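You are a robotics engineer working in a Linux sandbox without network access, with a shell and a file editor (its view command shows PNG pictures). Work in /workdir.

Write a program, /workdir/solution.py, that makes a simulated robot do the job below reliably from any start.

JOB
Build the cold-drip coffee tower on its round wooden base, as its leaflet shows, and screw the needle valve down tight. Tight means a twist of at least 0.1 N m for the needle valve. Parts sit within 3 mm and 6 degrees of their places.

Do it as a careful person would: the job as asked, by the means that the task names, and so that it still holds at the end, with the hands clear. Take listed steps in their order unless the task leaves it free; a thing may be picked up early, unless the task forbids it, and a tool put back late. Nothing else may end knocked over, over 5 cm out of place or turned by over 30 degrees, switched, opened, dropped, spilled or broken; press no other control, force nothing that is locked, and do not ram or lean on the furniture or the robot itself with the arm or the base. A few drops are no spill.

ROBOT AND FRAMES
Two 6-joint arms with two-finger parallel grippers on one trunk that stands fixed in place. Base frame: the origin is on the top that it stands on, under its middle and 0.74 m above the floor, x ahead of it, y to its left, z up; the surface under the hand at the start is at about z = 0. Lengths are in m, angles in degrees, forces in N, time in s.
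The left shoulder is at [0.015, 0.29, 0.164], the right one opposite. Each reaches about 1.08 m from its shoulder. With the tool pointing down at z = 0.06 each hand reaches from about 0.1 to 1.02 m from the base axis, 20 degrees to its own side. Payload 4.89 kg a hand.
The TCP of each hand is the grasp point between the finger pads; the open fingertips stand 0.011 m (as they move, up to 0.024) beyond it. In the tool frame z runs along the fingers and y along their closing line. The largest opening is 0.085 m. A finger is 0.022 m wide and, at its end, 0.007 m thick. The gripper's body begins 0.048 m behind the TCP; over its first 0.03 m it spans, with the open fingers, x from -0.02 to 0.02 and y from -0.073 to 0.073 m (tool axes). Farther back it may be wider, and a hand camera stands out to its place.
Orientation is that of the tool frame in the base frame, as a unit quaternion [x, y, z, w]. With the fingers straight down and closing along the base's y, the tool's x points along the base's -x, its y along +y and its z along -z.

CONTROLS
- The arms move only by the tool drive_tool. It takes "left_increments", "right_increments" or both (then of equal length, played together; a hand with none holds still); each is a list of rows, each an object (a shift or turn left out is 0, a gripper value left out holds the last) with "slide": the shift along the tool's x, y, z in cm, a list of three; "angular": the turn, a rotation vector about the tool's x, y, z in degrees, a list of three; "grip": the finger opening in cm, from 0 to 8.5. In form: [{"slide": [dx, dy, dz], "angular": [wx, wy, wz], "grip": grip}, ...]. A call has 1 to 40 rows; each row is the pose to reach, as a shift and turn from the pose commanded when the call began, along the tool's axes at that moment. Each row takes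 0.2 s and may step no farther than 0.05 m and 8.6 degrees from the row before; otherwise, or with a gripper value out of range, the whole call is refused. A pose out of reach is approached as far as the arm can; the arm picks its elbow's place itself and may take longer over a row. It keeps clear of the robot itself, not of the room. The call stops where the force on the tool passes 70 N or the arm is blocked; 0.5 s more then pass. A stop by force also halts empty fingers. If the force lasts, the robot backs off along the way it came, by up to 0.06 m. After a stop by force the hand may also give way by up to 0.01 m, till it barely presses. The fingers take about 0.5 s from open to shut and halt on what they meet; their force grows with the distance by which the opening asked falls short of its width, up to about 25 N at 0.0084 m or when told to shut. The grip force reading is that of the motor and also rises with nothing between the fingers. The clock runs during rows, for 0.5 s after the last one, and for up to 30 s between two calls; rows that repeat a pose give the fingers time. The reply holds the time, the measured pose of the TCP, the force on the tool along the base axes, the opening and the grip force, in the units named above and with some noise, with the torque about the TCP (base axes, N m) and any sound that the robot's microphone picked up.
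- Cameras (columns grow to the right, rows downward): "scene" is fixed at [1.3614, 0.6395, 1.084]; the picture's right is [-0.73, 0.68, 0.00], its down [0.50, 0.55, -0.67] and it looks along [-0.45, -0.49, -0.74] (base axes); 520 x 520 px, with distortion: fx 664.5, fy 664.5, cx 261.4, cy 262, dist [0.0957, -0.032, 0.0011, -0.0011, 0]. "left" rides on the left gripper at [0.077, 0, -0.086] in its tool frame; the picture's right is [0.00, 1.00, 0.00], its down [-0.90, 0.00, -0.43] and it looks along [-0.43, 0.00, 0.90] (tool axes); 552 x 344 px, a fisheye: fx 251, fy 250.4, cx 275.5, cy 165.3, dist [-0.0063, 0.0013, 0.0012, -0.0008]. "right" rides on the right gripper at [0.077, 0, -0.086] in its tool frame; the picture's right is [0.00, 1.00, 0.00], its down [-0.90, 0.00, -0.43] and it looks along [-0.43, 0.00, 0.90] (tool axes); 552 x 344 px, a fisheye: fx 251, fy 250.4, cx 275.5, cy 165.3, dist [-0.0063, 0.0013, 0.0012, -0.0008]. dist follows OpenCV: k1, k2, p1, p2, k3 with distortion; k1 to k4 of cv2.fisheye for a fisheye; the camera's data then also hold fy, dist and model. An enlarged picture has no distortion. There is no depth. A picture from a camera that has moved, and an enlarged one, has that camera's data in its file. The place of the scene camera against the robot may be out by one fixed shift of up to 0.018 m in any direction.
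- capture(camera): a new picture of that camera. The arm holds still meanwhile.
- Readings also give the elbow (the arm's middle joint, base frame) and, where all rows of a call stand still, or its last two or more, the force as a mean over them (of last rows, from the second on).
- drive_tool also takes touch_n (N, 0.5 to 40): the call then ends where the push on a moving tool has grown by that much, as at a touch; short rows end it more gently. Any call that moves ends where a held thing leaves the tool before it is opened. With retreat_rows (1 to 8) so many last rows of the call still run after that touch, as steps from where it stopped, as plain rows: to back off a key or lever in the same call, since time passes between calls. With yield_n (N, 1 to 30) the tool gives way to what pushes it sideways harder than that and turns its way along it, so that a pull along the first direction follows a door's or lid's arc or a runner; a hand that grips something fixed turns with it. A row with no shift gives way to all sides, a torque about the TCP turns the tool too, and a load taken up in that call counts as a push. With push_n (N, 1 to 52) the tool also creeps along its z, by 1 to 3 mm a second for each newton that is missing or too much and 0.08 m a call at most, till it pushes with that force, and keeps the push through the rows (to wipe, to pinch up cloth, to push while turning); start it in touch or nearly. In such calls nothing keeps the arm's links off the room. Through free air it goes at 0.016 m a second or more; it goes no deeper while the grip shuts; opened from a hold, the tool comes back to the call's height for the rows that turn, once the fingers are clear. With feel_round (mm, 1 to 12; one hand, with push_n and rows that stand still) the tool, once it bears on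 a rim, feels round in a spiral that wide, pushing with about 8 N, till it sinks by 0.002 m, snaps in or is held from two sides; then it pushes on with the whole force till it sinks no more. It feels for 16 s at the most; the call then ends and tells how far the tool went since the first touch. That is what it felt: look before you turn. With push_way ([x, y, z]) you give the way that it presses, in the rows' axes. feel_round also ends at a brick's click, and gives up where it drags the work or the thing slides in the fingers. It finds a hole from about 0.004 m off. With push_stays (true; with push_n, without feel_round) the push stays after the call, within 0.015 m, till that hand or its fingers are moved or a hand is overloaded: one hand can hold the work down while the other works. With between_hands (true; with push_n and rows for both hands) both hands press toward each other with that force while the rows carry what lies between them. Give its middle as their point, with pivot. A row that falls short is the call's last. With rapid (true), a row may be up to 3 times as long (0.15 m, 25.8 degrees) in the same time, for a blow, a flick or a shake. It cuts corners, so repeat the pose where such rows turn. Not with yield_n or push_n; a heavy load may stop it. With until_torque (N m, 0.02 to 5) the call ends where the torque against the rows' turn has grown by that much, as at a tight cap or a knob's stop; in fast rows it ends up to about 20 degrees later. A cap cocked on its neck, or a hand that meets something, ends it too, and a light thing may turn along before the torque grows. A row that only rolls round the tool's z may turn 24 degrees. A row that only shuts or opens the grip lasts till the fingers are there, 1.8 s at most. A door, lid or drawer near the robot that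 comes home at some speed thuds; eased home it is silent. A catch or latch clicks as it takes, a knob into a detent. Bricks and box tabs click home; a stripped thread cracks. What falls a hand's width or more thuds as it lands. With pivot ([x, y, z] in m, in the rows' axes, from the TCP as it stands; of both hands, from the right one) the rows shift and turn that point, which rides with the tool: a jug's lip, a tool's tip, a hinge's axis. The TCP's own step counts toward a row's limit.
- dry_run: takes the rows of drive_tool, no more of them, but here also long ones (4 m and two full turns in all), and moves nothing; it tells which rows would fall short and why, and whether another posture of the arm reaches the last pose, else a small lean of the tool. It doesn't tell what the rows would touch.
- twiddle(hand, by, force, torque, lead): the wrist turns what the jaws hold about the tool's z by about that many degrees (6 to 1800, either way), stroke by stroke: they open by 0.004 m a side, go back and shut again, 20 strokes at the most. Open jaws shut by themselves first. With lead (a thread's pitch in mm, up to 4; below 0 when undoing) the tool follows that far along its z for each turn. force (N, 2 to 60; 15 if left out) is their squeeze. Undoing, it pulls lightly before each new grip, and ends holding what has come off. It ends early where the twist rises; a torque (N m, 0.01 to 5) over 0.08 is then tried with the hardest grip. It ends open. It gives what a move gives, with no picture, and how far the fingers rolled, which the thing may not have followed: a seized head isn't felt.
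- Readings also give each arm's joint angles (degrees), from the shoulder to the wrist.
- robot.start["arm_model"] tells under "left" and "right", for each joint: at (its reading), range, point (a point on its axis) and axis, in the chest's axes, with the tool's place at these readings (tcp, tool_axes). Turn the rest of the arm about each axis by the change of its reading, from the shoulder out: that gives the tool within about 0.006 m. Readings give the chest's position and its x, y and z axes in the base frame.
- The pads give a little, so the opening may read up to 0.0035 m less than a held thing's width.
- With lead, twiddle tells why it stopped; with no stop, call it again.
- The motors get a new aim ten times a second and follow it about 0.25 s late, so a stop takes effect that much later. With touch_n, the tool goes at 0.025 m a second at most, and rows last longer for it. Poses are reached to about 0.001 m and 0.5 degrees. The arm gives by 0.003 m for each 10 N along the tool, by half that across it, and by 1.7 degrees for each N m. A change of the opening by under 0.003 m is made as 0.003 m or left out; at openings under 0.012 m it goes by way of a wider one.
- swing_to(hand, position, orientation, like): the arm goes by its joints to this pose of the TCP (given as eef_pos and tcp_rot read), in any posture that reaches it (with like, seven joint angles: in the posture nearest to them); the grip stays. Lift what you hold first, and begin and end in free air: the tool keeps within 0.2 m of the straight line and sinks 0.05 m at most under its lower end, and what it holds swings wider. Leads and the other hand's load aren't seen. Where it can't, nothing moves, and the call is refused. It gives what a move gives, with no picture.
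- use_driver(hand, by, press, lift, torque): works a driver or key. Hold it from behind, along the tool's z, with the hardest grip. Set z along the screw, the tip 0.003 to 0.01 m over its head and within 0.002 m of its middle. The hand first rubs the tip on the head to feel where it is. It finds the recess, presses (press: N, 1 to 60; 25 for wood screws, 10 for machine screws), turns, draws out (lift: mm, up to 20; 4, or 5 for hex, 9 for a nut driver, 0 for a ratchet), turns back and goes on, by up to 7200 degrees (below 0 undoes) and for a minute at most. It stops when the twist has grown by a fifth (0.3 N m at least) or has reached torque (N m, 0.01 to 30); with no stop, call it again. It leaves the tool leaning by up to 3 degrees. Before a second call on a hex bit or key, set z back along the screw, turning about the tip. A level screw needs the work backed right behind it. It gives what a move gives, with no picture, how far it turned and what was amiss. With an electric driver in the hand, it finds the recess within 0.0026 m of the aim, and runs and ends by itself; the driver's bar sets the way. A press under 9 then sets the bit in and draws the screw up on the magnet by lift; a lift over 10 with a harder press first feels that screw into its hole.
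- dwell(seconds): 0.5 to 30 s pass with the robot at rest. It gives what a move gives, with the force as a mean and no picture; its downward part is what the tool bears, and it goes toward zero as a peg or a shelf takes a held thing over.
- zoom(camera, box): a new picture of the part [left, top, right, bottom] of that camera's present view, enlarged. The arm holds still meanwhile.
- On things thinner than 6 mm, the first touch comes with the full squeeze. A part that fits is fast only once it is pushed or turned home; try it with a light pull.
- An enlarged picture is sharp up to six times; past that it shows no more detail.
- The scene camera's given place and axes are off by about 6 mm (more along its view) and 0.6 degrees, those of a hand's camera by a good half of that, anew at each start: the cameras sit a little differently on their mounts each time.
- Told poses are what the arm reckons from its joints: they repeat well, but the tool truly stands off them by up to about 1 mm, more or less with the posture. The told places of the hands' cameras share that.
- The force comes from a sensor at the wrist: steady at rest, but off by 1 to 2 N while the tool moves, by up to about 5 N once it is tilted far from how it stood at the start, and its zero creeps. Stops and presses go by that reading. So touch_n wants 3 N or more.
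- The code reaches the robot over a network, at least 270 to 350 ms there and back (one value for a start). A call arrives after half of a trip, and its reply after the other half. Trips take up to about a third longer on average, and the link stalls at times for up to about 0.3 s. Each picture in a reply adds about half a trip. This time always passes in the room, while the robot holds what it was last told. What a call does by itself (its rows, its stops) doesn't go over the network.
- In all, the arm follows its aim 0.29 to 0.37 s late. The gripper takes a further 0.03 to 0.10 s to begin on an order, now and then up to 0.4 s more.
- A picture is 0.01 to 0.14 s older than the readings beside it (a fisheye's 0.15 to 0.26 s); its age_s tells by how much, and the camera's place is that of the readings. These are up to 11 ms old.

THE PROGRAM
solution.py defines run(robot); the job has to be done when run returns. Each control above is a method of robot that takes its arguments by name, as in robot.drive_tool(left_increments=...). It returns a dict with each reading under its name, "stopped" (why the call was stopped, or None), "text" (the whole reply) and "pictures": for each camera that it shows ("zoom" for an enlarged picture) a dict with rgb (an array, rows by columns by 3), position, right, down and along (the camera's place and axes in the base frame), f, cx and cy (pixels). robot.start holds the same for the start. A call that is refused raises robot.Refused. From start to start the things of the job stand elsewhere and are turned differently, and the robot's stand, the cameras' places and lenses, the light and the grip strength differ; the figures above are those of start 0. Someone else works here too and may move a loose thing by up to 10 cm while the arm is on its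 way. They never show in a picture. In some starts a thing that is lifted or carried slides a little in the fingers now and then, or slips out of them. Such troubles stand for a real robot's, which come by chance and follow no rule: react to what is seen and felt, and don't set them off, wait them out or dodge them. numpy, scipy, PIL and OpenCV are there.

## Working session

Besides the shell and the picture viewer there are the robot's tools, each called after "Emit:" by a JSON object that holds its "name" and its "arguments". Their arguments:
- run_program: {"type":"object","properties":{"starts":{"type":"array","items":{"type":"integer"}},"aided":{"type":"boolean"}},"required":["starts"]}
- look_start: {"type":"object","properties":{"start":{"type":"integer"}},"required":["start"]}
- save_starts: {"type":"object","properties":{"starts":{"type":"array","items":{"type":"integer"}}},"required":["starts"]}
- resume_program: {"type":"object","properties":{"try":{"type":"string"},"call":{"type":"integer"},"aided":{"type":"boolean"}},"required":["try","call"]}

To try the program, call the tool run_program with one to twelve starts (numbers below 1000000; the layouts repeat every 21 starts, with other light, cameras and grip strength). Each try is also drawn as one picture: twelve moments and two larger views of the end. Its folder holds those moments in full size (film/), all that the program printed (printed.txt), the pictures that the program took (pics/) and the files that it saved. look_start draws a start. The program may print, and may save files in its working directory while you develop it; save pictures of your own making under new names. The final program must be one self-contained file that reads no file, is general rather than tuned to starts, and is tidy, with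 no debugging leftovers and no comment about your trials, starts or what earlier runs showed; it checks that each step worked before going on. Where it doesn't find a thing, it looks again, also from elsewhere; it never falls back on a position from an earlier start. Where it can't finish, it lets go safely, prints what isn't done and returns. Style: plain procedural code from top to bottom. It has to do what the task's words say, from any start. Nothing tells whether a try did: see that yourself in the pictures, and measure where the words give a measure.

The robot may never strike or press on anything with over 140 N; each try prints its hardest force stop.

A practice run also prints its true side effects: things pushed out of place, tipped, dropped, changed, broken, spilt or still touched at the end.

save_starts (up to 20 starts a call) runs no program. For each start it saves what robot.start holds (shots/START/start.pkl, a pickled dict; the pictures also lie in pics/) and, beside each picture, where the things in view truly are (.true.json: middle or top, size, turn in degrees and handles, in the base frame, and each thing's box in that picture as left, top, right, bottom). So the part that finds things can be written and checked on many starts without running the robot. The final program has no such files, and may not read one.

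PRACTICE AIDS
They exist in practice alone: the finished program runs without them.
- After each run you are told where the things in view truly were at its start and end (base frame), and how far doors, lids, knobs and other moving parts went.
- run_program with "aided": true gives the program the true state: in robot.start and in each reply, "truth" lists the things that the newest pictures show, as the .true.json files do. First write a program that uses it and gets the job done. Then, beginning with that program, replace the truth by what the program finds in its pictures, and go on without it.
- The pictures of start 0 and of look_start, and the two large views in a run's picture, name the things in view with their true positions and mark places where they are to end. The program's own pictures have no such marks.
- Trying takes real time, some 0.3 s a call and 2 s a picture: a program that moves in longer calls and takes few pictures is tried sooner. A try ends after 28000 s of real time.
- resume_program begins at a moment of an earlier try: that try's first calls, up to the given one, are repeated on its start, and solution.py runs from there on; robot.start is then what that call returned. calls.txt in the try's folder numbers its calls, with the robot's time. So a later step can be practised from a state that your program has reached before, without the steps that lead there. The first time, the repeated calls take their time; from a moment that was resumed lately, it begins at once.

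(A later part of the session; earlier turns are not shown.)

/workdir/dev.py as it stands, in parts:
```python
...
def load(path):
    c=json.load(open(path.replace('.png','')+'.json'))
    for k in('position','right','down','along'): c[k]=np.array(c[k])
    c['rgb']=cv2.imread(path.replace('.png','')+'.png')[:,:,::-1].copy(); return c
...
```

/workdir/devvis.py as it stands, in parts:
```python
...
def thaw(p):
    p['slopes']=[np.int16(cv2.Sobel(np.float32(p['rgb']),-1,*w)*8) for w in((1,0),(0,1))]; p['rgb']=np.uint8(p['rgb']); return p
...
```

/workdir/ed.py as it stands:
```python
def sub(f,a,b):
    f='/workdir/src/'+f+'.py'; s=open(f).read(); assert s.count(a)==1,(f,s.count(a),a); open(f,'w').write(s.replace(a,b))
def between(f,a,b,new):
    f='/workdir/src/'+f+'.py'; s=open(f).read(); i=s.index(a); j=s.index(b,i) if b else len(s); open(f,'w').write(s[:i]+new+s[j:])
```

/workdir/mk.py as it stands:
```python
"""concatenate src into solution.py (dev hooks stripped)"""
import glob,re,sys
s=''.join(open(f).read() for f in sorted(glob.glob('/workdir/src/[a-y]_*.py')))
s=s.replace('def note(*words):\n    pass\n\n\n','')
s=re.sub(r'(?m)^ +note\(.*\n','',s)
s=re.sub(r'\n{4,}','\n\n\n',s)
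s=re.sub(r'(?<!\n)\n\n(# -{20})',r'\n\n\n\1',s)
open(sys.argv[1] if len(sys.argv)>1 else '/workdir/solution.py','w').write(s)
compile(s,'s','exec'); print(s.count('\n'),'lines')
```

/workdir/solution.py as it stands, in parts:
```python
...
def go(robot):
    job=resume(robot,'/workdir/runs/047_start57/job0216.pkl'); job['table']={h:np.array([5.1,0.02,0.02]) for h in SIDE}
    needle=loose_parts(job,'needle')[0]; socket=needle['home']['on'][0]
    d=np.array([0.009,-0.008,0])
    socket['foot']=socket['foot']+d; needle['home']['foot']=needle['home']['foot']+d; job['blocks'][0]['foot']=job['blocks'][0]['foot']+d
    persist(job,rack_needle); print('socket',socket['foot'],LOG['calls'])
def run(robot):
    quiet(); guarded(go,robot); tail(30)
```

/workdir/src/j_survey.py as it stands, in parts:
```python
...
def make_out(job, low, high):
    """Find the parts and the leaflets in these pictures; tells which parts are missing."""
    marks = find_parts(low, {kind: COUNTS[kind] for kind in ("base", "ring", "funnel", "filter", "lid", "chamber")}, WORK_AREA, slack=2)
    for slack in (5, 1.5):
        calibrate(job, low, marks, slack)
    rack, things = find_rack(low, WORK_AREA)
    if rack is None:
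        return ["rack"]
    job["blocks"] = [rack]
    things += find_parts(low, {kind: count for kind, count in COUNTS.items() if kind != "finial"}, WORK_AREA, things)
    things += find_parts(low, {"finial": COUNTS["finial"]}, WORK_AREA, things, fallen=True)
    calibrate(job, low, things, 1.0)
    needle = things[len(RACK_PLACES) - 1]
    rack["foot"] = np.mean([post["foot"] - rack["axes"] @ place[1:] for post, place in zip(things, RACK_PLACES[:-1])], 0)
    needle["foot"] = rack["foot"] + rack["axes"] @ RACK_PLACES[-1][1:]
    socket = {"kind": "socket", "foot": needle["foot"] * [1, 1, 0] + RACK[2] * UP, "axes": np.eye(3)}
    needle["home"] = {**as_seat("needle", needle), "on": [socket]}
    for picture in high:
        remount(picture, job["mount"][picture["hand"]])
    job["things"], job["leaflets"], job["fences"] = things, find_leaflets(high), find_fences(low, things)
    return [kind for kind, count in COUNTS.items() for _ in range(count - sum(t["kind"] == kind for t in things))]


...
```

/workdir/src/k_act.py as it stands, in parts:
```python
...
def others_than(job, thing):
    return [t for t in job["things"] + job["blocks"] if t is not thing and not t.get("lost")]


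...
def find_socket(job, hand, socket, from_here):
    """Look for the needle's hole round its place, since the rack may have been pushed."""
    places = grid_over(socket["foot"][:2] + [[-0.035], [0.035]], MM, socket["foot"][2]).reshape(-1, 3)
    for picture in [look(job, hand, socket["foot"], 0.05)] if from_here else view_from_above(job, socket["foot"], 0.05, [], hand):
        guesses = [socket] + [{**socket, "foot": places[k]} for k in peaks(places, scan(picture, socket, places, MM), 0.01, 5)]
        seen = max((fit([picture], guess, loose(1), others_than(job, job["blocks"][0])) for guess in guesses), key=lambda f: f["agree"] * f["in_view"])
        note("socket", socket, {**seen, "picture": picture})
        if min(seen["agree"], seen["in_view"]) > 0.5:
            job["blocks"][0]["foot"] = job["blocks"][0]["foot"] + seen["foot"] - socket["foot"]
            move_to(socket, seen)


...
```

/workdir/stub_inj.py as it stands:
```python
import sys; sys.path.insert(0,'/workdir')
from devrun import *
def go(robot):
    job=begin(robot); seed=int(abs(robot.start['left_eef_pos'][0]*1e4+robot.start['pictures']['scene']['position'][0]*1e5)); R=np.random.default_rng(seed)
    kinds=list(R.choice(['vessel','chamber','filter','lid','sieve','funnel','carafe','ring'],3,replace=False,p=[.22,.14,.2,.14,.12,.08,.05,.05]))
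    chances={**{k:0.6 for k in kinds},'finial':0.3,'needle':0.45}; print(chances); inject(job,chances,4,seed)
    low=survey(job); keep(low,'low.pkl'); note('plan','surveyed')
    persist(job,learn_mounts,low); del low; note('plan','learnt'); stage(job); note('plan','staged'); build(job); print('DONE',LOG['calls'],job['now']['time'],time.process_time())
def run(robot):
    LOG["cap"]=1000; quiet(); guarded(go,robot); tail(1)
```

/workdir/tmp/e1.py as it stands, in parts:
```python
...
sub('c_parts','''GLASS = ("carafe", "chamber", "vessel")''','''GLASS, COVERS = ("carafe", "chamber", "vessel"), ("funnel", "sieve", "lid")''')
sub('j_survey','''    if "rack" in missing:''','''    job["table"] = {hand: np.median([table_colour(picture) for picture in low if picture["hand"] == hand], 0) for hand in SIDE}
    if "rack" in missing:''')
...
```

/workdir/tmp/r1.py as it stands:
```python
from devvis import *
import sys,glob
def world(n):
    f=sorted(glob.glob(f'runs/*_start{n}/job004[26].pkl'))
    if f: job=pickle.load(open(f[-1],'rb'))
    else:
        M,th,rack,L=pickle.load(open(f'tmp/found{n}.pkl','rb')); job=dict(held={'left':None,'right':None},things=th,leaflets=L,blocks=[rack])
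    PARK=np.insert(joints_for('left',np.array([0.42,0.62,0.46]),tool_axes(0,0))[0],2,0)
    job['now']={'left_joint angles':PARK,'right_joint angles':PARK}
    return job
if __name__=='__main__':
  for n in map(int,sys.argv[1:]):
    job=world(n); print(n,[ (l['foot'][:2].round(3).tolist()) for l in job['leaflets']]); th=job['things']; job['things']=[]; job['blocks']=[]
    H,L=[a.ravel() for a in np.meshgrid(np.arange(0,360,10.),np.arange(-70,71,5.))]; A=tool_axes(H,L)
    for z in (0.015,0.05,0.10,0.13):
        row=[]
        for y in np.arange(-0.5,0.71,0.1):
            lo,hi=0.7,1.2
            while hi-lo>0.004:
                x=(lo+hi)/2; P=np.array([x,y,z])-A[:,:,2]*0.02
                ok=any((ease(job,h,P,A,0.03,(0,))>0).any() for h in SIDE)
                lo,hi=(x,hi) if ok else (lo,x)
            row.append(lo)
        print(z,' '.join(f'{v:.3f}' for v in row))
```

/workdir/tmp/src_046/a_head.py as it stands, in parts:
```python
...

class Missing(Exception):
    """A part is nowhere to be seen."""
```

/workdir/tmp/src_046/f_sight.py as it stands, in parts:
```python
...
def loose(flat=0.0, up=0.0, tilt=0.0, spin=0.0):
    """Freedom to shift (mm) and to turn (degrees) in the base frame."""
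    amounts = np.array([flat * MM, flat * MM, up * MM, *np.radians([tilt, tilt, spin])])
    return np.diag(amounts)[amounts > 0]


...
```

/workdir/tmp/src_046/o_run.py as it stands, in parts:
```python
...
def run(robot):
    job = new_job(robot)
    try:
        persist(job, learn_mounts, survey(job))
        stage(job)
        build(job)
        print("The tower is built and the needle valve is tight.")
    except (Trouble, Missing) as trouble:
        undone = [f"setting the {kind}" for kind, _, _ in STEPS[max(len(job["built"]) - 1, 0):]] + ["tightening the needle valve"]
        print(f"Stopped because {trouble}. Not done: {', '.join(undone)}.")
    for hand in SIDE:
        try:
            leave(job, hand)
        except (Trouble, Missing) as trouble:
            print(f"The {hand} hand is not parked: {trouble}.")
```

```bash
cd /workdir && cat > tmp/e4.py <<'E'
import sys; sys.path.insert(0,'/workdir')
from ed import *
sub('a_head','''class Missing(Exception):''','''class Slip(Trouble):
    """A part has left the fingers."""


class Missing(Exception):''')
sub('o_run','''    except (Trouble, Missing) as trouble:
        undone''','''    except Exception as trouble:
        undone''')
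E
./py tmp/e4.py; cat > tmp/c4.py <<'E'
import sys,glob; sys.path.insert(0,'/workdir')
from devvis import *
import devjob; G=devjob.__dict__
np.set_printoptions(precision=1,suppress=True)
for f in ['048_start57/fit004','048_start57/fit005','048_start57/fit029','048_start57/fit130','047_start48/fit101','047_start48/fit099','047_start57/fit050']:
    D=pickle.load(open(f'/workdir/runs/{f}.pkl','rb')); p=thaw(D['picture']); G['look']=lambda *a:p
    socket=dict(D['prior']); f0=socket['foot'].copy()
    job={'things':[t for t in D['others'] if 'kind' in t],'blocks':[t for t in D['others'] if 'block' in t]}
    G['note']=lambda tag,t,s:print(f,round(s['agree'],2),round(s['in_view'],2),(s['foot']-f0)*1000,end=' ')
    find_socket(job,'left',socket,True); print('->',(socket['foot']-f0)*1000)
E
./py tmp/c4.py
```

```text
048_start57/fit004 0.68 1.0 [-9.9  7.   0. ] -> [-9.9  7.   0. ]
048_start57/fit005 0.51 0.65 [-9.5  8.   0. ] -> [-9.5  8.   0. ]
048_start57/fit029 0.31 1.0 [-31.4  32.    0. ] -> [0. 0. 0.]
048_start57/fit130 0.73 1.0 [-8.7  7.3  0. ] -> [-8.7  7.3  0. ]
047_start48/fit101 0.83 0.83 [-2.4  0.   0. ] -> [-2.4  0.   0. ]
047_start48/fit099 0.84 0.79 [-3.3 -0.3  0. ] -> [-3.3 -0.3  0. ]
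047_start57/fit050 0.67 1.0 [-0.7 -0.9  0. ] -> [-0.7 -0.9  0. ]
```

```bash
cd /workdir && cat > tmp/e5.py <<'E'
import sys; sys.path.insert(0,'/workdir')
from ed import *
sub('k_act','''if t is not thing and not t.get("lost")]''','''if t is not thing and t is not thing.get("in") and not t.get("lost")]''')
sub('k_act','''loose(1), others_than(job, job["blocks"][0]))''','''loose(1), others_than(job, socket))''')
sub('k_act','''            job["blocks"][0]["foot"] = job["blocks"][0]["foot"] + seen["foot"] - socket["foot"]
''','''            socket["in"]["foot"] = socket["in"]["foot"] + seen["foot"] - socket["foot"]
''')
sub('j_survey','''RACK[2] * UP, "axes": np.eye(3)}''','''RACK[2] * UP, "axes": np.eye(3), "in": rack}''')
E
./py tmp/e5.py; sed -i "s/    d=np.array/    socket['in']=job['blocks'][0]; LOG['cap']=290; d=np.array/; s/tail(30)/tail(14)/" solution.py; cat solution.py
```

```text
import sys; sys.path.insert(0,'/workdir')
from devrun import *
def go(robot):
    job=resume(robot,'/workdir/runs/047_start57/job0216.pkl'); job['table']={h:np.array([5.1,0.02,0.02]) for h in SIDE}
    needle=loose_parts(job,'needle')[0]; socket=needle['home']['on'][0]
    socket['in']=job['blocks'][0]; LOG['cap']=290; d=np.array([0.009,-0.008,0])
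    socket['foot']=socket['foot']+d; needle['home']['foot']=needle['home']['foot']+d; job['blocks'][0]['foot']=job['blocks'][0]['foot']+d
    persist(job,rack_needle); print('socket',socket['foot'],LOG['calls'])
def run(robot):
    quiet(); guarded(go,robot); tail(14)
```

Emit:
{"name": "resume_program", "arguments": {"try": "047_start57", "call": 216, "aided": true}}

```text
start 57: the program ran to its end; ended at 567 s after 25 calls; force stops 0; side effects: none; picture: runs/049_start57/film.png
truly, at the start (base frame, m): tower base middle [0.794, 0.226, 0.01], turned -100.0 degrees; tower post middle [0.783, 0.057, 0.07], turned 90.0 degrees; tower post middle [0.737, -0.069, 0.07], turned 90.0 degrees; tower post middle [0.737, -0.027, 0.07], turned 90.0 degrees; tower post middle [0.737, 0.015, 0.07], turned 90.0 degrees; tower post middle [0.737, 0.057, 0.07], turned 90.0 degrees; tower post middle [0.737, 0.099, 0.07], turned 90.0 degrees; brass finial middle [0.825, -0.024, 0.013], turned -68.0 degrees; brass finial middle [0.739, -0.163, 0.013], turned -170.0 degrees; brass finial middle [0.953, 0.086, 0.013], turned -20.0 degrees; tower ring middle [0.96, 0.5, 0.01], turned -168.0 degrees; tower ring middle [0.784, 0.538, 0.01], turned 89.0 degrees; small carafe middle [0.792, 0.4, 0.036], turned 111.0 degrees; drip funnel middle [0.901, 0.359, 0.009], turned 102.0 degrees; amber coffee chamber middle [1.019, 0.257, 0.033], turned 166.0 degrees; stemmed filter middle [1.018, 0.124, 0.027], turned 166.0 degrees
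truly, at the end (base frame, m): tower base middle [0.793, 0.23, 0.01], turned -101.0 degrees; tower post middle [0.783, 0.057, 0.07], turned 90.0 degrees; tower post middle [0.737, -0.07, 0.07], turned 90.0 degrees; tower post middle [0.737, -0.028, 0.07], turned 90.0 degrees; tower post middle [0.737, 0.015, 0.07], turned 90.0 degrees; tower post middle [0.737, 0.056, 0.07], turned 90.0 degrees; tower post middle [0.737, 0.098, 0.07], turned 90.0 degrees; brass finial middle [0.825, -0.107, 0.013], turned -50.0 degrees; brass finial middle [0.739, -0.163, 0.013], turned -170.0 degrees; tower ring middle [0.96, 0.5, 0.01], turned -168.0 degrees; tower ring middle [0.784, 0.538, 0.01], turned 89.0 degrees; small carafe middle [0.792, 0.4, 0.036], turned 111.0 degrees; drip funnel middle [0.901, 0.359, 0.009], turned 102.0 degrees; amber coffee chamber middle [1.019, 0.257, 0.033], turned 166.0 degrees; stemmed filter middle [1.018, 0.124, 0.027], turned 166.0 degrees; drip spreader middle [0.922, 0.246, 0.01], turned 94.0 degrees
  002 hold needle agree 0.68 view 0.97 d=[-2.5 0.1 -1.0] rot=[3.7 -0.8 -1.4] at [787.4 89.6 38.6]
  003 seat socket agree 0.06 view 1.00 d=[-3.5 2.3 -0.0] rot=[0.0 0.0 0.0] at [786.9 91.6 22.5]
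      228 drive l touch_n z=121.1 F=[-1.4 1.3 1.2] M=[-0.03 -0.15 0.23] w=21.9 g=26 stopped in row 8 (left hand): touch
      229 drive l touch_n z=121.0 F=[-0.9 0.9 1.3] M=[-0.03 -0.16 0.21] w=21.9 g=27 stopped in row 3 (left hand): touch
      230 drive l touch_n z=121.0 F=[-1.3 1.0 1.2] M=[-0.07 -0.14 0.21] w=21.9 g=27 stopped in row 3 (left hand): touch
  short [0.4 0.1 15.2] 0
  004 socket socket agree 0.65 view 1.00 d=[-9.9 7.0 0.0] rot=[0.0 0.0 0.0] at [780.5 96.3 22.5]
  005 hold needle agree 0.64 view 0.96 d=[-1.9 -3.4 0.7] rot=[-3.7 2.1 -0.1] at [788.7 85.8 40.2]
  006 seat socket agree 0.73 view 1.00 d=[-1.6 -1.9 -1.9] rot=[0.0 0.0 0.0] at [778.9 94.4 20.6]
      238 drive l touch_n z=106.0 F=[-1.2 1.3 3.1] M=[-0.08 -0.07 0.18] w=21.9 g=27
  short [0.1 0.0 -1.6] 0
      239 drive l  z=104.6 F=[-1.1 0.8 0.0] M=[-0.04 -0.09 0.16] w=28.9 g=0
  007 look needle agree 0.66 view 0.84 d=[-0.3 0.2 -0.5] rot=[-0.1 0.4 0.0] at [778.7 94.6 5.3]
socket [0.7789 0.0944 0.0225] 241
```

```bash
cd /workdir && cp stub_inj.py solution.py && rm -rf tmp/src_050 && cp -r src tmp/src_050 && ./py mk.py tmp/solution_050.py && timeout 500 ./py tmp/k1.py 4 2>&1 | tail -3
```

```text
2086 lines
           ~~~~~~~^^^^^
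KeyError: 'f'
   built 1 calls 56 t 101 cpu 6
```

```bash
cd /workdir && cat tmp/k1.py; timeout 500 ./py tmp/k1.py 4 2>&1 | tail -12 | cut -c1-200; ls tmp/*.py | tr '\n' ' '
```

```text
"""offline: kinematic fake robot, believed world = truth"""
from r1 import *
import devjob, traceback
G=devjob.__dict__
class Fake:
    class Refused(Exception): pass
    def __init__(s):
        s.pose={h:parking(h) for h in SIDE}; s.w={h:0.085 for h in SIDE}; s.n=0; s.t=0; s.job=None; s.start=s.read()
    def read(s):
        r=dict(stopped=None,text='',time=s.t)
        for h,(p,R) in s.pose.items():
            r[h+'_eef_pos']=p; r[h+'_tcp_rot']=Rotation.from_matrix(R).as_quat(); r[h+'_grip_width']=s.w[h]; r[h+'_joint angles']=np.insert(joints_for(h,p,R)[0],2,0)
            r[h+'_contact_force']=np.zeros(3); r[h+'_moment']=np.array([0,0,0.2*(s.w[h]<0.025)])
        return r
    def drive_tool(s,**a):
        h='left' if 'left_increments' in a else 'right'; p0,R0=s.pose[h]; s.n+=1; last=(p0,R0); text=''
        for row in a[h+'_increments']:
            p=p0+R0@np.array(row['slide'])/100; R=R0@Rotation.from_rotvec(row['angular'],degrees=True).as_matrix()
            if np.linalg.norm(p-last[0])>0.05 or angle_between(R,last[1])>8.6: raise s.Refused('step')
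            if np.isnan(joints_for(h,p,R)).any(): text='out of reach'; print('   !! out of reach'); break
            last=(p,R); s.t+=0.2
            if 'grip' in row:
                s.w[h]=row['grip']/100
                if row['grip']==0 and len(a[h+'_increments'])==1:
                    t=min(s.job['things'],key=lambda t:thing_gap(t,p[None])[0]); s.w[h]=GRIPS[s.taking][0]*MM
        s.pose[h]=last; s.t+=1
        if 'until_torque' in a:
            s.strokes=getattr(s,'strokes',0)+1
            if s.strokes>2: s.pose[h]=(p0,R0); return {**s.read(),'stopped':'torque'}
        return {**s.read(),'text':text}
def fake_inspect(job,hand,thing,freedom,target=None,wider=()):
    job['robot'].n+=1
    return {**thing,'foot':thing['foot'].copy(),'there':True,'agree':1,'in_view':1,'picture':{'axes':np.eye(3),'eye':thing['foot']+UP}}
_take=G['take']
def take(job,thing,plan):
    job['robot'].taking=thing['kind']; _take(job,thing,plan)
def note(tag,*w):
    if tag in('look','hold','seat','done','short','top','stroke'): return
    if w[0]=='screw': print('   screw',round(w[1]['worth'],1)); return
    if tag=='plan' and w[0]=='take':
        if V or w[2]['merit']<0.25: print(f"   take {w[1]} {w[2]['hand']} m={w[2]['merit']:.2f} lean {w[2]['lean']}")
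        return
    print('  ',tag,*[np.round(x,2) if isinstance(x,(float,np.ndarray)) else x for x in w])
G.update(fit=lambda p,t,*a:{**t,"agree":0},inspect=fake_inspect,take=take,note=note)
def full(n):
    W=world(n); rb=Fake(); job=new_job(rb); rb.job=job
    for k in('things','leaflets','blocks'): job[k]=W[k]
    job['things']=[{k:v for k,v in t.items() if k in('kind','foot','axes','holes')} for t in job['things']]
    y=job['blocks'][0]['foot'][1]; ys=[t['foot'][1] for t in job['things']]
    job['fences']=W.get('fences') or [{"foot":np.array([0.9,e+s*0.3,0]),"axes":np.eye(3),"block":(0.6,0.6,0.2)} for s,e in((-1,min(y-0.34,min(ys)-0.1)),(1,max(y+0.72,max(ys)+0.1)))]
    nd=of(job,'needle')[0]; nd['home']={**as_seat('needle',nd),'on':[]}
    job['built']=of(job,'base'); return job
V=0
if __name__=='__main__':
    for n in map(int,sys.argv[1:]):
        job=full(n); t0=time.time(); print('L',n,'base',job['built'][0]['foot'][:2].round(3),flush=True)
        try:
            stage(job); print('   staged',round(time.time()-t0),'s',flush=True); build(job)
        except Exception: traceback.print_exc(limit=-3,file=sys.stdout)
        print('   built',len(job['built'])-1,'calls',job['robot'].n,'t',round(job['robot'].t),'cpu',round(time.time()-t0),flush=True)
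Traceback (most recent call last):
  File "/workdir/src/k_act.py", line 355, in let_go
    if not (seen["there"] and shows_colour(job, seen["picture"], thing, [])):
                              ~~~~~~~~~~~~^^^^^^^^^^^^^^^^^^^^^^^^^^^^^^^^^
  File "/workdir/src/k_act.py", line 84, in shows_colour
    shown = in_frame(picture, pixels(picture, spots)) & ~hidden(picture, spots, others)
                              ~~~~~~^^^^^^^^^^^^^^^^
  File "/workdir/src/f_sight.py", line 26, in pixels
    return picture["f"] * seen[..., :2] / np.maximum(seen[..., 2:], 0.01) + picture["centre"]
           ~~~~~~~^^^^^
KeyError: 'f'
   built 1 calls 56 t 101 cpu 6
tmp/c1.py tmp/c2.py tmp/c3.py tmp/c4.py tmp/d2.py tmp/draw.py tmp/e1.py tmp/e2.py tmp/e3.py tmp/e4.py tmp/e5.py tmp/e6.py tmp/e7.py tmp/f1.py tmp/f2.py tmp/f3.py tmp/f5.py tmp/f6.py tmp/f7.py tmp/g1.py tmp/g2.py tmp/g3.py tmp/g4.py tmp/g5.py tmp/h1.py tmp/h2.py tmp/h3.py tmp/h4.py tmp/k1.py tmp/k10.py tmp/k11.py tmp/k12.py tmp/k2.py tmp/k3.py tmp/k4.py tmp/k5.py tmp/k6.py tmp/k7.py tmp/k8.py tmp/k9.py tmp/l_stage_shove.py tmp/m1.py tmp/m2.py tmp/o1.py tmp/o2.py tmp/p1.py tmp/p2.py tmp/p3.py tmp/p4.py tmp/p5.py tmp/p6.py tmp/p7.py tmp/p8.py tmp/r1.py tmp/r2.py tmp/r3.py tmp/s1.py tmp/s19.py tmp/s19b.py tmp/s19c.py tmp/sol.py tmp/solution_043.py tmp/solution_050.py tmp/st.py tmp/sum.py tmp/t1.py tmp/t2.py tmp/t3.py tmp/t4.py tmp/t5.py tmp/t6.py tmp/t7.py tmp/t8.py tmp/v1.py tmp/v2.py tmp/v3.py tmp/v4.py tmp/v5.py tmp/v6.py tmp/v7.py tmp/v8.py tmp/v9.py tmp/w1.py tmp/x1.py tmp/x2.py tmp/x3.py tmp/x4.py tmp/x5.py tmp/x6.py 
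```

```bash
cd /workdir && sed -i 's/^G.update(fit=/G.update(shows_colour=lambda *a:True,fit=/' tmp/k1.py && timeout 500 ./py tmp/k1.py 4 13 2>&1 | grep -E "built|Error|^L" | cut -c1-200
```

```text
L 4 base [0.827 0.024]
   built 19 calls 858 t 1541 cpu 30
L 13 base [0.814 0.042]
   built 19 calls 913 t 1669 cpu 40
```

Emit:
{"name": "run_program", "arguments": {"starts": [55,54,49,46,42,58], "aided": true}}

```text
start 55: the program ran to its end; ended at 1984 s after 829 calls; force stops 0; side effects: none; picture: runs/050_start55/film.png
truly, at the start (base frame, m): tower base middle [0.814, 0.042, 0.01], turned 86.0 degrees; tower post middle [0.751, -0.135, 0.07], turned 91.0 degrees; tower post middle [0.708, -0.262, 0.07], turned 91.0 degrees; tower post middle [0.707, -0.22, 0.07], turned 91.0 degrees; tower post middle [0.706, -0.178, 0.07], turned 91.0 degrees; tower post middle [0.705, -0.136, 0.07], turned 91.0 degrees; tower post middle [0.704, -0.094, 0.07], turned 91.0 degrees; brass finial middle [0.932, -0.213, 0.013], turned 0.0 degrees; brass finial middle [0.992, -0.153, 0.013], turned 20.0 degrees; brass finial middle [0.943, -0.046, 0.013], turned 17.0 degrees; tower ring middle [0.905, 0.361, 0.01], turned 74.0 degrees; tower ring middle [0.717, 0.328, 0.01], turned 93.0 degrees; small carafe middle [0.875, -0.118, 0.036], turned 84.0 degrees; drip funnel middle [0.817, 0.194, 0.009], turned 23.0 degrees; amber coffee chamber middle [0.663, 0.12, 0.033], turned 123.0 degrees; stemmed filter middle [0.984, -0.302, 0.027], turned -121.0 degrees
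truly, at the end (base frame, m): tower base middle [0.814, 0.042, 0.01], turned 86.0 degrees; tower post middle [0.759, 0.046, 0.182], turned 86.0 degrees; tower post middle [0.838, -0.008, 0.067], turned -163.0 degrees; tower post middle [0.759, 0.046, 0.067], turned 96.0 degrees; tower post middle [0.845, 0.087, 0.067], turned 88.0 degrees; tower post middle [0.845, 0.087, 0.182], turned 166.0 degrees; tower post middle [0.838, -0.008, 0.182], turned -44.0 degrees; brass finial middle [0.838, -0.008, 0.254], turned -11.0 degrees; brass finial middle [0.845, 0.087, 0.254], turned -7.0 degrees; brass finial middle [0.759, 0.045, 0.254], turned -157.0 degrees; tower ring middle [0.814, 0.041, 0.125], turned -154.0 degrees; tower ring middle [0.814, 0.042, 0.24], turned -34.0 degrees; small carafe middle [0.814, 0.041, 0.052], turned 129.0 degrees; drip funnel middle [0.813, 0.042, 0.09], turned 19.0 degrees; amber coffee chamber middle [0.814, 0.041, 0.14], turned -171.0 degrees; stemmed filter middle [0.815, 0.04, 0.138], turned -88.0 degrees
DONE 825 1984.3 182.656321239

start 54: the program ran to its end; ended at 1653 s after 600 calls; force stops 0; side effects: none; picture: runs/050_start54/film.png
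truly, at the start (base frame, m): tower base middle [0.821, 0.005, 0.01], turned 102.0 degrees; tower post middle [0.749, -0.174, 0.07], turned 88.0 degrees; tower post middle [0.699, -0.298, 0.07], turned 88.0 degrees; tower post middle [0.701, -0.256, 0.07], turned 88.0 degrees; tower post middle [0.702, -0.214, 0.07], turned 88.0 degrees; tower post middle [0.703, -0.172, 0.07], turned 88.0 degrees; tower post middle [0.704, -0.13, 0.07], turned 88.0 degrees; brass finial middle [0.912, -0.345, 0.013], turned -70.0 degrees; brass finial middle [0.865, -0.312, 0.013], turned 126.0 degrees; brass finial middle [0.8, -0.399, 0.013], turned 86.0 degrees; tower ring middle [0.916, 0.252, 0.01], turned 84.0 degrees; tower ring middle [0.745, 0.399, 0.01], turned -78.0 degrees; small carafe middle [0.712, 0.2, 0.036], turned -117.0 degrees; drip funnel middle [0.966, 0.056, 0.009], turned -81.0 degrees; amber coffee chamber middle [0.983, -0.075, 0.033], turned 141.0 degrees; stemmed filter middle [0.942, -0.192, 0.027], turned -123.0 degrees
truly, at the end (base frame, m): tower base middle [0.821, 0.005, 0.01], turned 102.0 degrees; tower post middle [0.838, 0.057, 0.183], turned 91.0 degrees; tower post middle [0.858, -0.036, 0.068], turned -169.0 degrees; tower post middle [0.768, -0.007, 0.068], turned 90.0 degrees; tower post middle [0.858, -0.036, 0.183], turned -29.0 degrees; tower post middle [0.838, 0.057, 0.068], turned 89.0 degrees; tower post middle [0.635, -0.135, 0.02], turned 101.0 degrees; brass finial middle [0.912, -0.345, 0.013], turned -70.0 degrees; brass finial middle [0.865, -0.312, 0.013], turned 126.0 degrees; brass finial middle [0.8, -0.399, 0.013], turned 86.0 degrees; tower ring middle [0.821, 0.004, 0.125], turned 102.0 degrees; tower ring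 middle [0.745, 0.399, 0.01], turned -78.0 degrees; small carafe middle [0.821, 0.004, 0.052], turned -75.0 degrees; drip funnel middle [0.822, 0.005, 0.09], turned -97.0 degrees; amber coffee chamber middle [0.821, 0.004, 0.14], turned -5.0 degrees; stemmed filter middle [0.821, 0.004, 0.138], turned -132.0 degrees
devjob.Trouble: the post is out of reach

start 49: the program ran to its end; ended at 1677 s after 717 calls; force stops 0; side effects: none; picture: runs/050_start49/film.png
truly, at the start (base frame, m): tower base middle [0.82, -0.01, 0.01], turned 90.0 degrees; tower post middle [0.737, -0.193, 0.07], turned 89.0 degrees; tower post middle [0.689, -0.318, 0.07], turned 89.0 degrees; tower post middle [0.69, -0.276, 0.07], turned 89.0 degrees; tower post middle [0.69, -0.234, 0.07], turned 89.0 degrees; tower post middle [0.691, -0.192, 0.07], turned 89.0 degrees; tower post middle [0.691, -0.15, 0.07], turned 89.0 degrees; brass finial middle [0.67, -0.408, 0.013], turned -67.0 degrees; brass finial middle [0.909, -0.216, 0.013], turned -43.0 degrees; brass finial middle [0.708, -0.059, 0.013], turned 163.0 degrees; tower ring middle [0.916, 0.301, 0.01], turned -134.0 degrees; tower ring middle [0.724, 0.34, 0.01], turned 3.0 degrees; small carafe middle [0.736, 0.161, 0.036], turned -63.0 degrees; drip funnel middle [0.974, 0.154, 0.009], turned -15.0 degrees; amber coffee chamber middle [0.942, 0.05, 0.033], turned 161.0 degrees; stemmed filter middle [0.709, 0.048, 0.027], turned 29.0 degrees
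truly, at the end (base frame, m): tower base middle [0.82, -0.009, 0.01], turned 90.0 degrees; tower post middle [0.766, -0.008, 0.182], turned 49.0 degrees; tower post middle [0.848, -0.056, 0.068], turned 139.0 degrees; tower post middle [0.766, -0.008, 0.068], turned 89.0 degrees; tower post middle [0.848, -0.056, 0.182], turned -152.0 degrees; tower post middle [0.848, 0.039, 0.068], turned 89.0 degrees; tower post middle [0.848, 0.039, 0.182], turned 179.0 degrees; brass finial middle [0.849, 0.039, 0.254], turned 143.0 degrees; brass finial middle [0.848, -0.056, 0.254], turned -62.0 degrees; brass finial middle [0.766, -0.008, 0.254], turned 166.0 degrees; tower ring middle [0.821, -0.008, 0.125], turned -150.0 degrees; tower ring middle [0.821, -0.008, 0.24], turned -150.0 degrees; small carafe middle [0.82, -0.009, 0.052], turned -14.0 degrees; drip funnel middle [0.821, -0.009, 0.09], turned -15.0 degrees; amber coffee chamber middle [0.821, -0.008, 0.14], turned 157.0 degrees; stemmed filter middle [0.821, -0.009, 0.138], turned 52.0 degrees
DONE 717 1677.0 137.062462523

start 46: the program ran to its end; ended at 1718 s after 699 calls; force stops 0; side effects: none; picture: runs/050_start46/film.png
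truly, at the start (base frame, m): tower base middle [0.827, 0.023, 0.01], turned 94.0 degrees; tower post middle [0.733, -0.143, 0.07], turned 90.0 degrees; tower post middle [0.687, -0.269, 0.07], turned 90.0 degrees; tower post middle [0.687, -0.227, 0.07], turned 90.0 degrees; tower post middle [0.687, -0.185, 0.07], turned 90.0 degrees; tower post middle [0.687, -0.143, 0.07], turned 90.0 degrees; tower post middle [0.687, -0.101, 0.07], turned 90.0 degrees; brass finial middle [0.704, -0.353, 0.013], turned -51.0 degrees; brass finial middle [0.681, 0.085, 0.013], turned -50.0 degrees; brass finial middle [0.785, -0.275, 0.013], turned 26.0 degrees; tower ring middle [0.917, 0.32, 0.01], turned -5.0 degrees; tower ring middle [0.742, 0.338, 0.01], turned 85.0 degrees; small carafe middle [0.749, 0.184, 0.036], turned 4.0 degrees; drip funnel middle [0.938, 0.178, 0.009], turned 8.0 degrees; amber coffee chamber middle [0.84, 0.175, 0.033], turned 87.0 degrees; stemmed filter middle [0.797, -0.359, 0.027], turned -52.0 degrees
truly, at the end (base frame, m): tower base middle [0.826, 0.024, 0.01], turned 94.0 degrees; tower post middle [0.772, 0.021, 0.182], turned 94.0 degrees; tower post middle [0.857, -0.022, 0.067], turned -162.0 degrees; tower post middle [0.772, 0.02, 0.068], turned 94.0 degrees; tower post middle [0.851, 0.073, 0.068], turned 85.0 degrees; tower post middle [0.856, -0.022, 0.182], turned 4.0 degrees; tower post middle [0.852, 0.072, 0.182], turned 143.0 degrees; brass finial middle [0.772, 0.021, 0.254], turned -4.0 degrees; brass finial middle [0.851, 0.073, 0.254], turned 13.0 degrees; brass finial middle [0.856, -0.022, 0.254], turned -95.0 degrees; tower ring middle [0.826, 0.024, 0.24], turned -27.0 degrees; tower ring middle [0.827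, 0.024, 0.125], turned -27.0 degrees; small carafe middle [0.827, 0.023, 0.052], turned 28.0 degrees; drip funnel middle [0.827, 0.023, 0.09], turned 3.0 degrees; amber coffee chamber middle [0.827, 0.024, 0.14], turned -179.0 degrees; stemmed filter middle [0.827, 0.025, 0.138], turned -159.0 degrees
DONE 697 1717.9 171.691055259

start 42: the program ran to its end; ended at 1658 s after 695 calls; force stops 0; side effects: none; picture: runs/050_start42/film.png
truly, at the start (base frame, m): tower base middle [0.797, -0.027, 0.01], turned 4.0 degrees; tower post middle [0.733, -0.193, 0.07], turned 90.0 degrees; tower post middle [0.687, -0.319, 0.07], turned 90.0 degrees; tower post middle [0.687, -0.277, 0.07], turned 90.0 degrees; tower post middle [0.687, -0.235, 0.07], turned 90.0 degrees; tower post middle [0.687, -0.193, 0.07], turned 90.0 degrees; tower post middle [0.687, -0.151, 0.07], turned 90.0 degrees; brass finial middle [0.795, -0.237, 0.013], turned 68.0 degrees; brass finial middle [0.805, -0.188, 0.013], turned -91.0 degrees; brass finial middle [0.663, 0.032, 0.013], turned -67.0 degrees; tower ring middle [0.946, 0.274, 0.01], turned 180.0 degrees; tower ring middle [0.752, 0.317, 0.01], turned -111.0 degrees; small carafe middle [0.774, 0.125, 0.036], turned 106.0 degrees; drip funnel middle [0.951, -0.019, 0.009], turned -165.0 degrees; amber coffee chamber middle [0.912, 0.107, 0.033], turned -37.0 degrees; stemmed filter middle [0.926, -0.118, 0.027], turned 155.0 degrees
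truly, at the end (base frame, m): tower base middle [0.797, -0.027, 0.01], turned 4.0 degrees; tower post middle [0.751, -0.058, 0.182], turned 94.0 degrees; tower post middle [0.846, -0.051, 0.068], turned 135.0 degrees; tower post middle [0.793, 0.028, 0.068], turned 115.0 degrees; tower post middle [0.751, -0.057, 0.068], turned 94.0 degrees; tower post middle [0.846, -0.05, 0.182], turned -155.0 degrees; tower post middle [0.792, 0.028, 0.182], turned 107.0 degrees; brass finial middle [0.793, 0.028, 0.254], turned -66.0 degrees; brass finial middle [0.846, -0.051, 0.254], turned 143.0 degrees; brass finial middle [0.751, -0.057, 0.254], turned 81.0 degrees; tower ring middle [0.796, -0.027, 0.125], turned 124.0 degrees; tower ring middle [0.796, -0.027, 0.24], turned 124.0 degrees; small carafe middle [0.797, -0.027, 0.052], turned 153.0 degrees; drip funnel middle [0.797, -0.027, 0.09], turned -156.0 degrees; amber coffee chamber middle [0.797, -0.027, 0.14], turned -33.0 degrees; stemmed filter middle [0.797, -0.027, 0.138], turned -89.0 degrees
devjob.Trouble: the needle is out of reach

start 58: the program ran to its end; ended at 2172 s after 843 calls; force stops 0; side effects: none; picture: runs/050_start58/film.png
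truly, at the start (base frame, m): tower base middle [0.87, 0.14, 0.01], turned 90.0 degrees; tower post middle [0.783, -0.043, 0.07], turned 90.0 degrees; tower post middle [0.737, -0.169, 0.07], turned 90.0 degrees; tower post middle [0.737, -0.127, 0.07], turned 90.0 degrees; tower post middle [0.737, -0.085, 0.07], turned 90.0 degrees; tower post middle [0.737, -0.043, 0.07], turned 90.0 degrees; tower post middle [0.737, -0.001, 0.07], turned 90.0 degrees; brass finial middle [0.827, -0.006, 0.013], turned 56.0 degrees; brass finial middle [0.841, -0.095, 0.013], turned -106.0 degrees; brass finial middle [0.913, -0.115, 0.013], turned 15.0 degrees; tower ring middle [0.952, 0.497, 0.01], turned -100.0 degrees; tower ring middle [0.779, 0.489, 0.01], turned 3.0 degrees; small carafe middle [0.858, 0.353, 0.036], turned -98.0 degrees; drip funnel middle [0.985, 0.272, 0.009], turned 5.0 degrees; amber coffee chamber middle [0.899, 0.264, 0.033], turned -3.0 degrees; stemmed filter middle [0.751, 0.15, 0.027], turned 10.0 degrees
truly, at the end (base frame, m): tower base middle [0.87, 0.141, 0.01], turned 89.0 degrees; tower post middle [0.898, 0.093, 0.182], turned 161.0 degrees; tower post middle [0.816, 0.142, 0.182], turned 89.0 degrees; tower post middle [0.899, 0.188, 0.067], turned 99.0 degrees; tower post middle [0.898, 0.093, 0.068], turned 149.0 degrees; tower post middle [0.816, 0.142, 0.068], turned 108.0 degrees; tower post middle [0.899, 0.189, 0.182], turned 170.0 degrees; brass finial middle [0.899, 0.189, 0.254], turned 139.0 degrees; brass finial middle [0.816, 0.142, 0.254], turned -130.0 degrees; brass finial middle [0.898, 0.094, 0.254], turned -5.0 degrees; tower ring middle [0.871, 0.141, 0.125], turned -151.0 degrees; tower ring middle [0.871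, 0.142, 0.24], turned -151.0 degrees; small carafe middle [0.869, 0.141, 0.052], turned -100.0 degrees; drip funnel middle [0.868, 0.142, 0.09], turned 3.0 degrees; amber coffee chamber middle [0.871, 0.141, 0.14], turned 77.0 degrees; stemmed filter middle [0.87, 0.141, 0.138], turned 80.0 degrees
devjob.Trouble: the fingers have missed the needle's head
```

```bash
cd /workdir; for r in 54 42 58; do echo "== $r"; grep -nE "INJECTED|Trying|search|TRUTH.*(post|base)" runs/050_start$r/log.txt | cut -c1-130 | head -40; done; tail -42 runs/050_start58/log.txt | grep -v "@call" | cut -c1-180
```

```text
== 54
20:INJECTED needle [916 -15 44] @ 69
21:Trying again, because the needle has slipped out of the fingers.
24:  search needle 1 [868.8 -31.4 23.7] [-0.9 0.5 0.1] 0.5639
31:  TRUTH @83 post now at [635 -136 20]
32:INJECTED needle [853 -107 66] @ 83
33:Trying again, because the needle has slipped out of the fingers.
36:  search needle 1 [735.8 -133.4 29.8] [0.9 0.4 0.1] 0.7149
45:INJECTED needle [791 108 40] @ 97
46:Trying again, because the needle has slipped out of the fingers.
49:  search needle 1 [811.2 111.4 8.0] [0.8 0.6 0.1] 0.7
70:INJECTED needle [921 6 45] @ 129
71:Trying again, because the needle has slipped out of the fingers.
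75:  search needle 2 [861.1 -21.8 24.0] [-1.0 -0.0 0.1] 0.5749
103:  search funnel 1 [934.1 83.1 9.3] [0.0 0.0 1.0] 0.7956
167:Trying again, because the needle has slipped out of the fingers.
170:  search needle 1 [750.3 -136.1 50.3] [0.0 0.0 1.0] 0.5997
236:  TRUTH @342 post now at [858 -36 68]
250:  TRUTH @360 post now at [838 57 68]
263:  TRUTH @377 post now at [768 -7 68]
288:Trying again, because the chamber has slipped out of the fingers.
292:  search chamber 1 [908.9 -196.7 27.9] [-0.5 -0.8 0.1] 0.5071
338:  TRUTH @472 post now at [858 -36 183]
346:  search post 1 [634.8 -134.8 20.5] [-1.0 -0.1 -0.2] 0.679
348:Trying again, because the post has moved.
358:  TRUTH @498 post now at [838 57 183]
361:Trying again, because the post is out of reach.
364:  search post 1 [634.7 -134.5 20.6] [-1.0 -0.1 -0.2] 0.6824
368:  search needle 1 [749.7 -131.3 50.4] [0.0 0.0 1.0] 0.6222
370:Trying again, because the post is out of reach.
373:  search post 1 [634.6 -134.4 20.2] [-1.0 -0.1 -0.2] 0.6802
377:  search needle 1 [749.7 -131.4 51.0] [0.0 0.0 1.0] 0.5958
379:Trying again, because the post is out of reach.
382:  search post 1 [634.7 -134.4 20.3] [-1.0 -0.1 -0.2] 0.6697
386:  search needle 1 [750.0 -131.4 51.0] [0.0 0.0 1.0] 0.6119
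388:Trying again, because the post is out of reach.
391:  search post 1 [634.2 -134.3 19.5] [-1.0 -0.1 -0.2] 0.6988
395:  search needle 1 [749.7 -131.3 50.8] [0.0 0.0 1.0] 0.6201
397:Trying again, because the post is out of reach.
400:  search post 1 [634.5 -134.3 20.2] [-1.0 -0.1 -0.2] 0.6772
404:  search needle 1 [749.8 -131.6 51.0] [0.0 0.0 1.0] 0.5967
== 42
20:INJECTED needle [928 -3 32] @ 68
21:Trying again, because the needle has slipped out of the fingers.
24:  search needle 1 [846.6 -95.2 18.8] [-0.8 0.4 0.4] 0.6482
94:Trying again, because the carafe has slipped out of the fingers.
98:  search carafe 1 [774.3 133.7 35.7] [0.0 0.0 1.0] 0.7285
135:  TRUTH @210 post now at [846 -51 68]
147:  TRUTH @226 post now at [793 28 68]
160:  TRUTH @242 post now at [751 -57 68]
224:  TRUTH @326 post now at [846 -50 183]
236:  TRUTH @342 post now at [792 28 183]
248:  TRUTH @358 post now at [751 -58 183]
260:Trying again, because the fingers met something over the ring.
269:  search ring 1 [792.9 377.3 10.0] [0.0 0.0 1.0] 0.6617
271:Trying again, because the ring has moved.
281:INJECTED ring [805 343 67] @ 394
282:Trying again, because the ring has slipped out of the fingers.
285:  search ring 1 [793.9 369.8 10.0] [0.0 0.0 1.0] 0.652
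296:INJECTED ring [836 248 124] @ 412
297:Trying again, because the ring has slipped out of the fingers.
300:  search ring 1 [827.9 295.0 10.1] [0.0 0.0 1.0] 0.6449
312:INJECTED ring [852 84 317] @ 430
313:Trying again, because the ring has slipped out of the fingers.
316:  search ring 1 [857.9 114.7 10.3] [0.0 0.0 1.0] 0.651
360:Trying again, because the finial has slipped out of the fingers.
364:  search finial 1 [696.8 20.9 8.9] [-0.9 0.5 0.0] 0.624
383:Trying again, because the needle has slipped out of the fingers.
386:  search needle 1 [722.3 -149.2 58.0] [-0.2 0.1 1.0] 0.6427
401:  search needle 1 [749.5 -176.0 8.1] [0.6 -0.8 0.1] 0.7001
464:  search needle 1 [775.1 -432.0 7.8] [0.9 -0.5 0.1] 0.6824
479:  search needle 1 [712.7 -129.5 7.9] [-0.7 0.7 0.1] 0.6871
481:Trying again, because the needle is out of reach.
484:  search needle 1 [712.7 -129.4 7.5] [-0.7 0.7 0.1] 0.6791
486:Trying again, because the needle is out of reach.
489:  search needle 1 [713.0 -129.6 7.6] [-0.7 0.7 0.1] 0.6923
491:Trying again, because the needle is out of reach.
494:  search needle 1 [712.7 -129.7 7.8] [-0.7 0.7 0.1] 0.6453
496:Trying again, because the needle is out of reach.
499:  search needle 1 [712.8 -129.7 7.8] [-0.7 0.7 0.1] 0.6412
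501:Trying again, because the needle is out of reach.
504:  search needle 1 [712.9 -129.5 7.6] [-0.7 0.7 0.1] 0.6245
== 58
15:Trying again, because the needle has slipped out of the fingers.
18:  search needle 1 [780.5 -3.3 50.9] [0.0 0.0 1.0] 0.5934
27:INJECTED needle [825 9 39] @ 75
28:Trying again, because the needle has slipped out of the fingers.
31:  search needle 1 [851.2 -2.8 7.5] [0.9 0.3 0.1] 0.6963
52:Trying again, because the fingers met something over the needle.
60:INJECTED needle [804 235 53] @ 111
61:Trying again, because the needle has slipped out of the fingers.
64:  search needle 1 [836.3 147.3 26.3] [1.0 0.0 0.1] 0.6008
73:INJECTED needle [745 327 49] @ 125
74:Trying again, because the needle has slipped out of the fingers.
77:  search needle 1 [788.1 295.6 8.6] [1.0 0.0 0.1] 0.7233
112:INJECTED needle [882 -109 49] @ 174
113:Trying again, because the needle has slipped out of the fingers.
116:  search needle 1 [948.0 -274.4 7.9] [-0.0 1.0 0.1] 0.7148
214:Trying again, because the needle has slipped out of the fingers.
217:  search needle 1 [772.4 -406.1 7.9] [0.6 0.8 0.1] 0.6831
255:  TRUTH @347 post now at [897 187 68]
268:  TRUTH @363 post now at [897 92 68]
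282:  TRUTH @380 post now at [815 140 68]
346:  TRUTH @464 post now at [897 187 183]
358:  TRUTH @479 post now at [897 93 183]
370:  TRUTH @494 post now at [815 141 183]
473:Trying again, because the needle has slipped out of the fingers.
476:  search needle 1 [837.9 -315.6 8.1] [0.6 0.8 0.1] 0.6808
570:  TRUTH @729 post now at [901 187 183]
578:  TRUTH @733 post now at [900 90 183]
583:  TRUTH @736 post now at [819 139 183]
589:Trying again, because the fingers have missed the needle's head.
600:Trying again, because the fingers have missed the needle's head.
611:Trying again, because the fingers have missed the needle's head.
622:Trying again, because the fingers have missed the needle's head.
633:Trying again, because the fingers have missed the needle's head.
644:Trying again, because the fingers have missed the needle's head.
655:Trying again, because the fingers have missed the needle's head.
      793 drive l  z=347.5 F=[-0.7 2.2 1.0] M=[-0.08 0.03 -0.12] w=30.9 g=0 
      796 drive r  z=298.1 F=[-0.2 0.0 1.8] M=[-0.24 0.05 0.00] w=73.3 g=0 
Trying again, because the fingers have missed the needle's head.
plan screw worth=5.72 holder=right hand=left [110.0 105.0 100.0 95.0 90.0 85.0 80.0 75.0 70.0 65.0 60.0 55.0 50.0 45.0 40.0 35.0 30.0]
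  167 top lid agree 0.74 view 0.74 d=[-0.9 0.5 1.9] rot=[0.0 0.0 0.0] at [869.4 138.0 298.5]
      801 drive r touch_n z=296.8 F=[0.3 -0.8 2.4] M=[-0.25 0.06 0.11] w=73.3 g=0 
      802 drive r  z=297.2 F=[-0.1 -0.4 1.8] M=[-0.23 0.04 0.04] w=58.8 g=36 
  168 top needle agree 0.69 view 0.37 d=[-0.8 0.2 -2.5] rot=[0.0 0.0 0.0] at [865.2 143.4 235.9]
      805 drive l touch_n z=342.0 F=[-0.6 2.3 1.9] M=[-0.06 0.13 -0.11] w=30.9 g=0 
      806 drive l  z=345.7 F=[-8.0 2.0 9.2] M=[-0.05 0.14 -0.11] w=0.0 g=26 
      807 drive l  z=347.3 F=[-0.7 1.8 1.7] M=[-0.02 0.10 -0.08] w=30.9 g=0 
      810 drive r  z=297.1 F=[0.4 -0.2 2.0] M=[-0.22 0.07 0.08] w=73.3 g=0 
Trying again, because the fingers have missed the needle's head.
plan screw worth=5.86 holder=right hand=left [110.0 105.0 100.0 95.0 90.0 85.0 80.0 75.0 70.0 65.0 60.0 55.0 50.0 45.0 40.0 35.0 30.0 25.0]
  169 top lid agree 0.71 view 0.75 d=[-0.6 0.2 1.7] rot=[0.0 0.0 0.0] at [869.1 138.0 298.3]
      815 drive r touch_n z=296.9 F=[0.3 0.0 2.0] M=[-0.28 0.05 0.06] w=73.3 g=0 
      816 drive r  z=297.1 F=[0.2 -0.1 2.0] M=[-0.24 0.07 0.09] w=58.8 g=36 
  170 top needle agree 0.68 view 0.50 d=[-0.8 0.6 -2.0] rot=[0.0 0.0 0.0] at [864.7 144.0 236.4]
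      819 drive l touch_n z=342.6 F=[-0.8 2.3 2.0] M=[-0.06 0.14 -0.12] w=30.9 g=0 
      820 drive l  z=345.5 F=[-7.1 0.9 9.1] M=[-0.06 0.22 -0.14] w=0.0 g=26 
      821 drive l  z=346.2 F=[-0.4 2.1 1.6] M=[-0.05 0.13 -0.13] w=30.9 g=0 
      824 drive r  z=297.1 F=[0.3 0.3 2.4] M=[-0.33 0.06 0.05] w=72.9 g=0 
Trying again, because the fingers have missed the needle's head.
plan screw worth=6.25 holder=right hand=left [115.0 110.0 105.0 100.0 95.0 90.0 85.0 80.0 75.0 70.0 65.0 60.0 55.0 50.0 45.0 40.0 35.0 30.0 25.0]
  171 top lid agree 0.68 view 0.77 d=[0.3 0.7 1.8] rot=[0.0 0.0 0.0] at [869.5 138.6 298.4]
      829 drive r touch_n z=297.4 F=[-0.1 0.5 1.9] M=[-0.32 0.02 -0.01] w=72.9 g=0 
      830 drive r  z=297.7 F=[0.6 -0.8 4.6] M=[-0.24 0.06 0.13] w=58.8 g=35 
  172 top needle agree 0.61 view 0.50 d=[-0.7 0.6 -2.0] rot=[0.0 0.0 0.0] at [864.3 144.3 236.4]
      833 drive l touch_n z=342.8 F=[-0.7 2.4 2.0] M=[-0.09 0.16 -0.15] w=30.9 g=0 
      834 drive l  z=345.4 F=[-6.7 1.4 10.5] M=[-0.16 0.09 -0.20] w=0.0 g=26 
      835 drive l  z=345.8 F=[-0.6 2.5 1.7] M=[-0.09 0.13 -0.18] w=30.9 g=0 
      838 drive r  z=297.5 F=[0.3 -0.2 2.0] M=[-0.27 0.05 0.05] w=72.9 g=0 
Traceback (most recent call last):
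  File "/workdir/src/m_screw.py", line 63, in turn_through
    angle, stopped, twist = stroke(job, hand, [pose_on(sunk, grasp, turn) for turn in angles], **options)
                            ~~~~~~^^^^^^^^^^^^^^^^^^^^^^^^^^^^^^^^^^^^^^^^^^^^^^^^^^^^^^^^^^^^^^^^^^^^^^^
  File "/workdir/src/m_screw.py", line 50, in stroke
    raise Trouble("the fingers have missed the needle's head")
devjob.Trouble: the fingers have missed the needle's head
```

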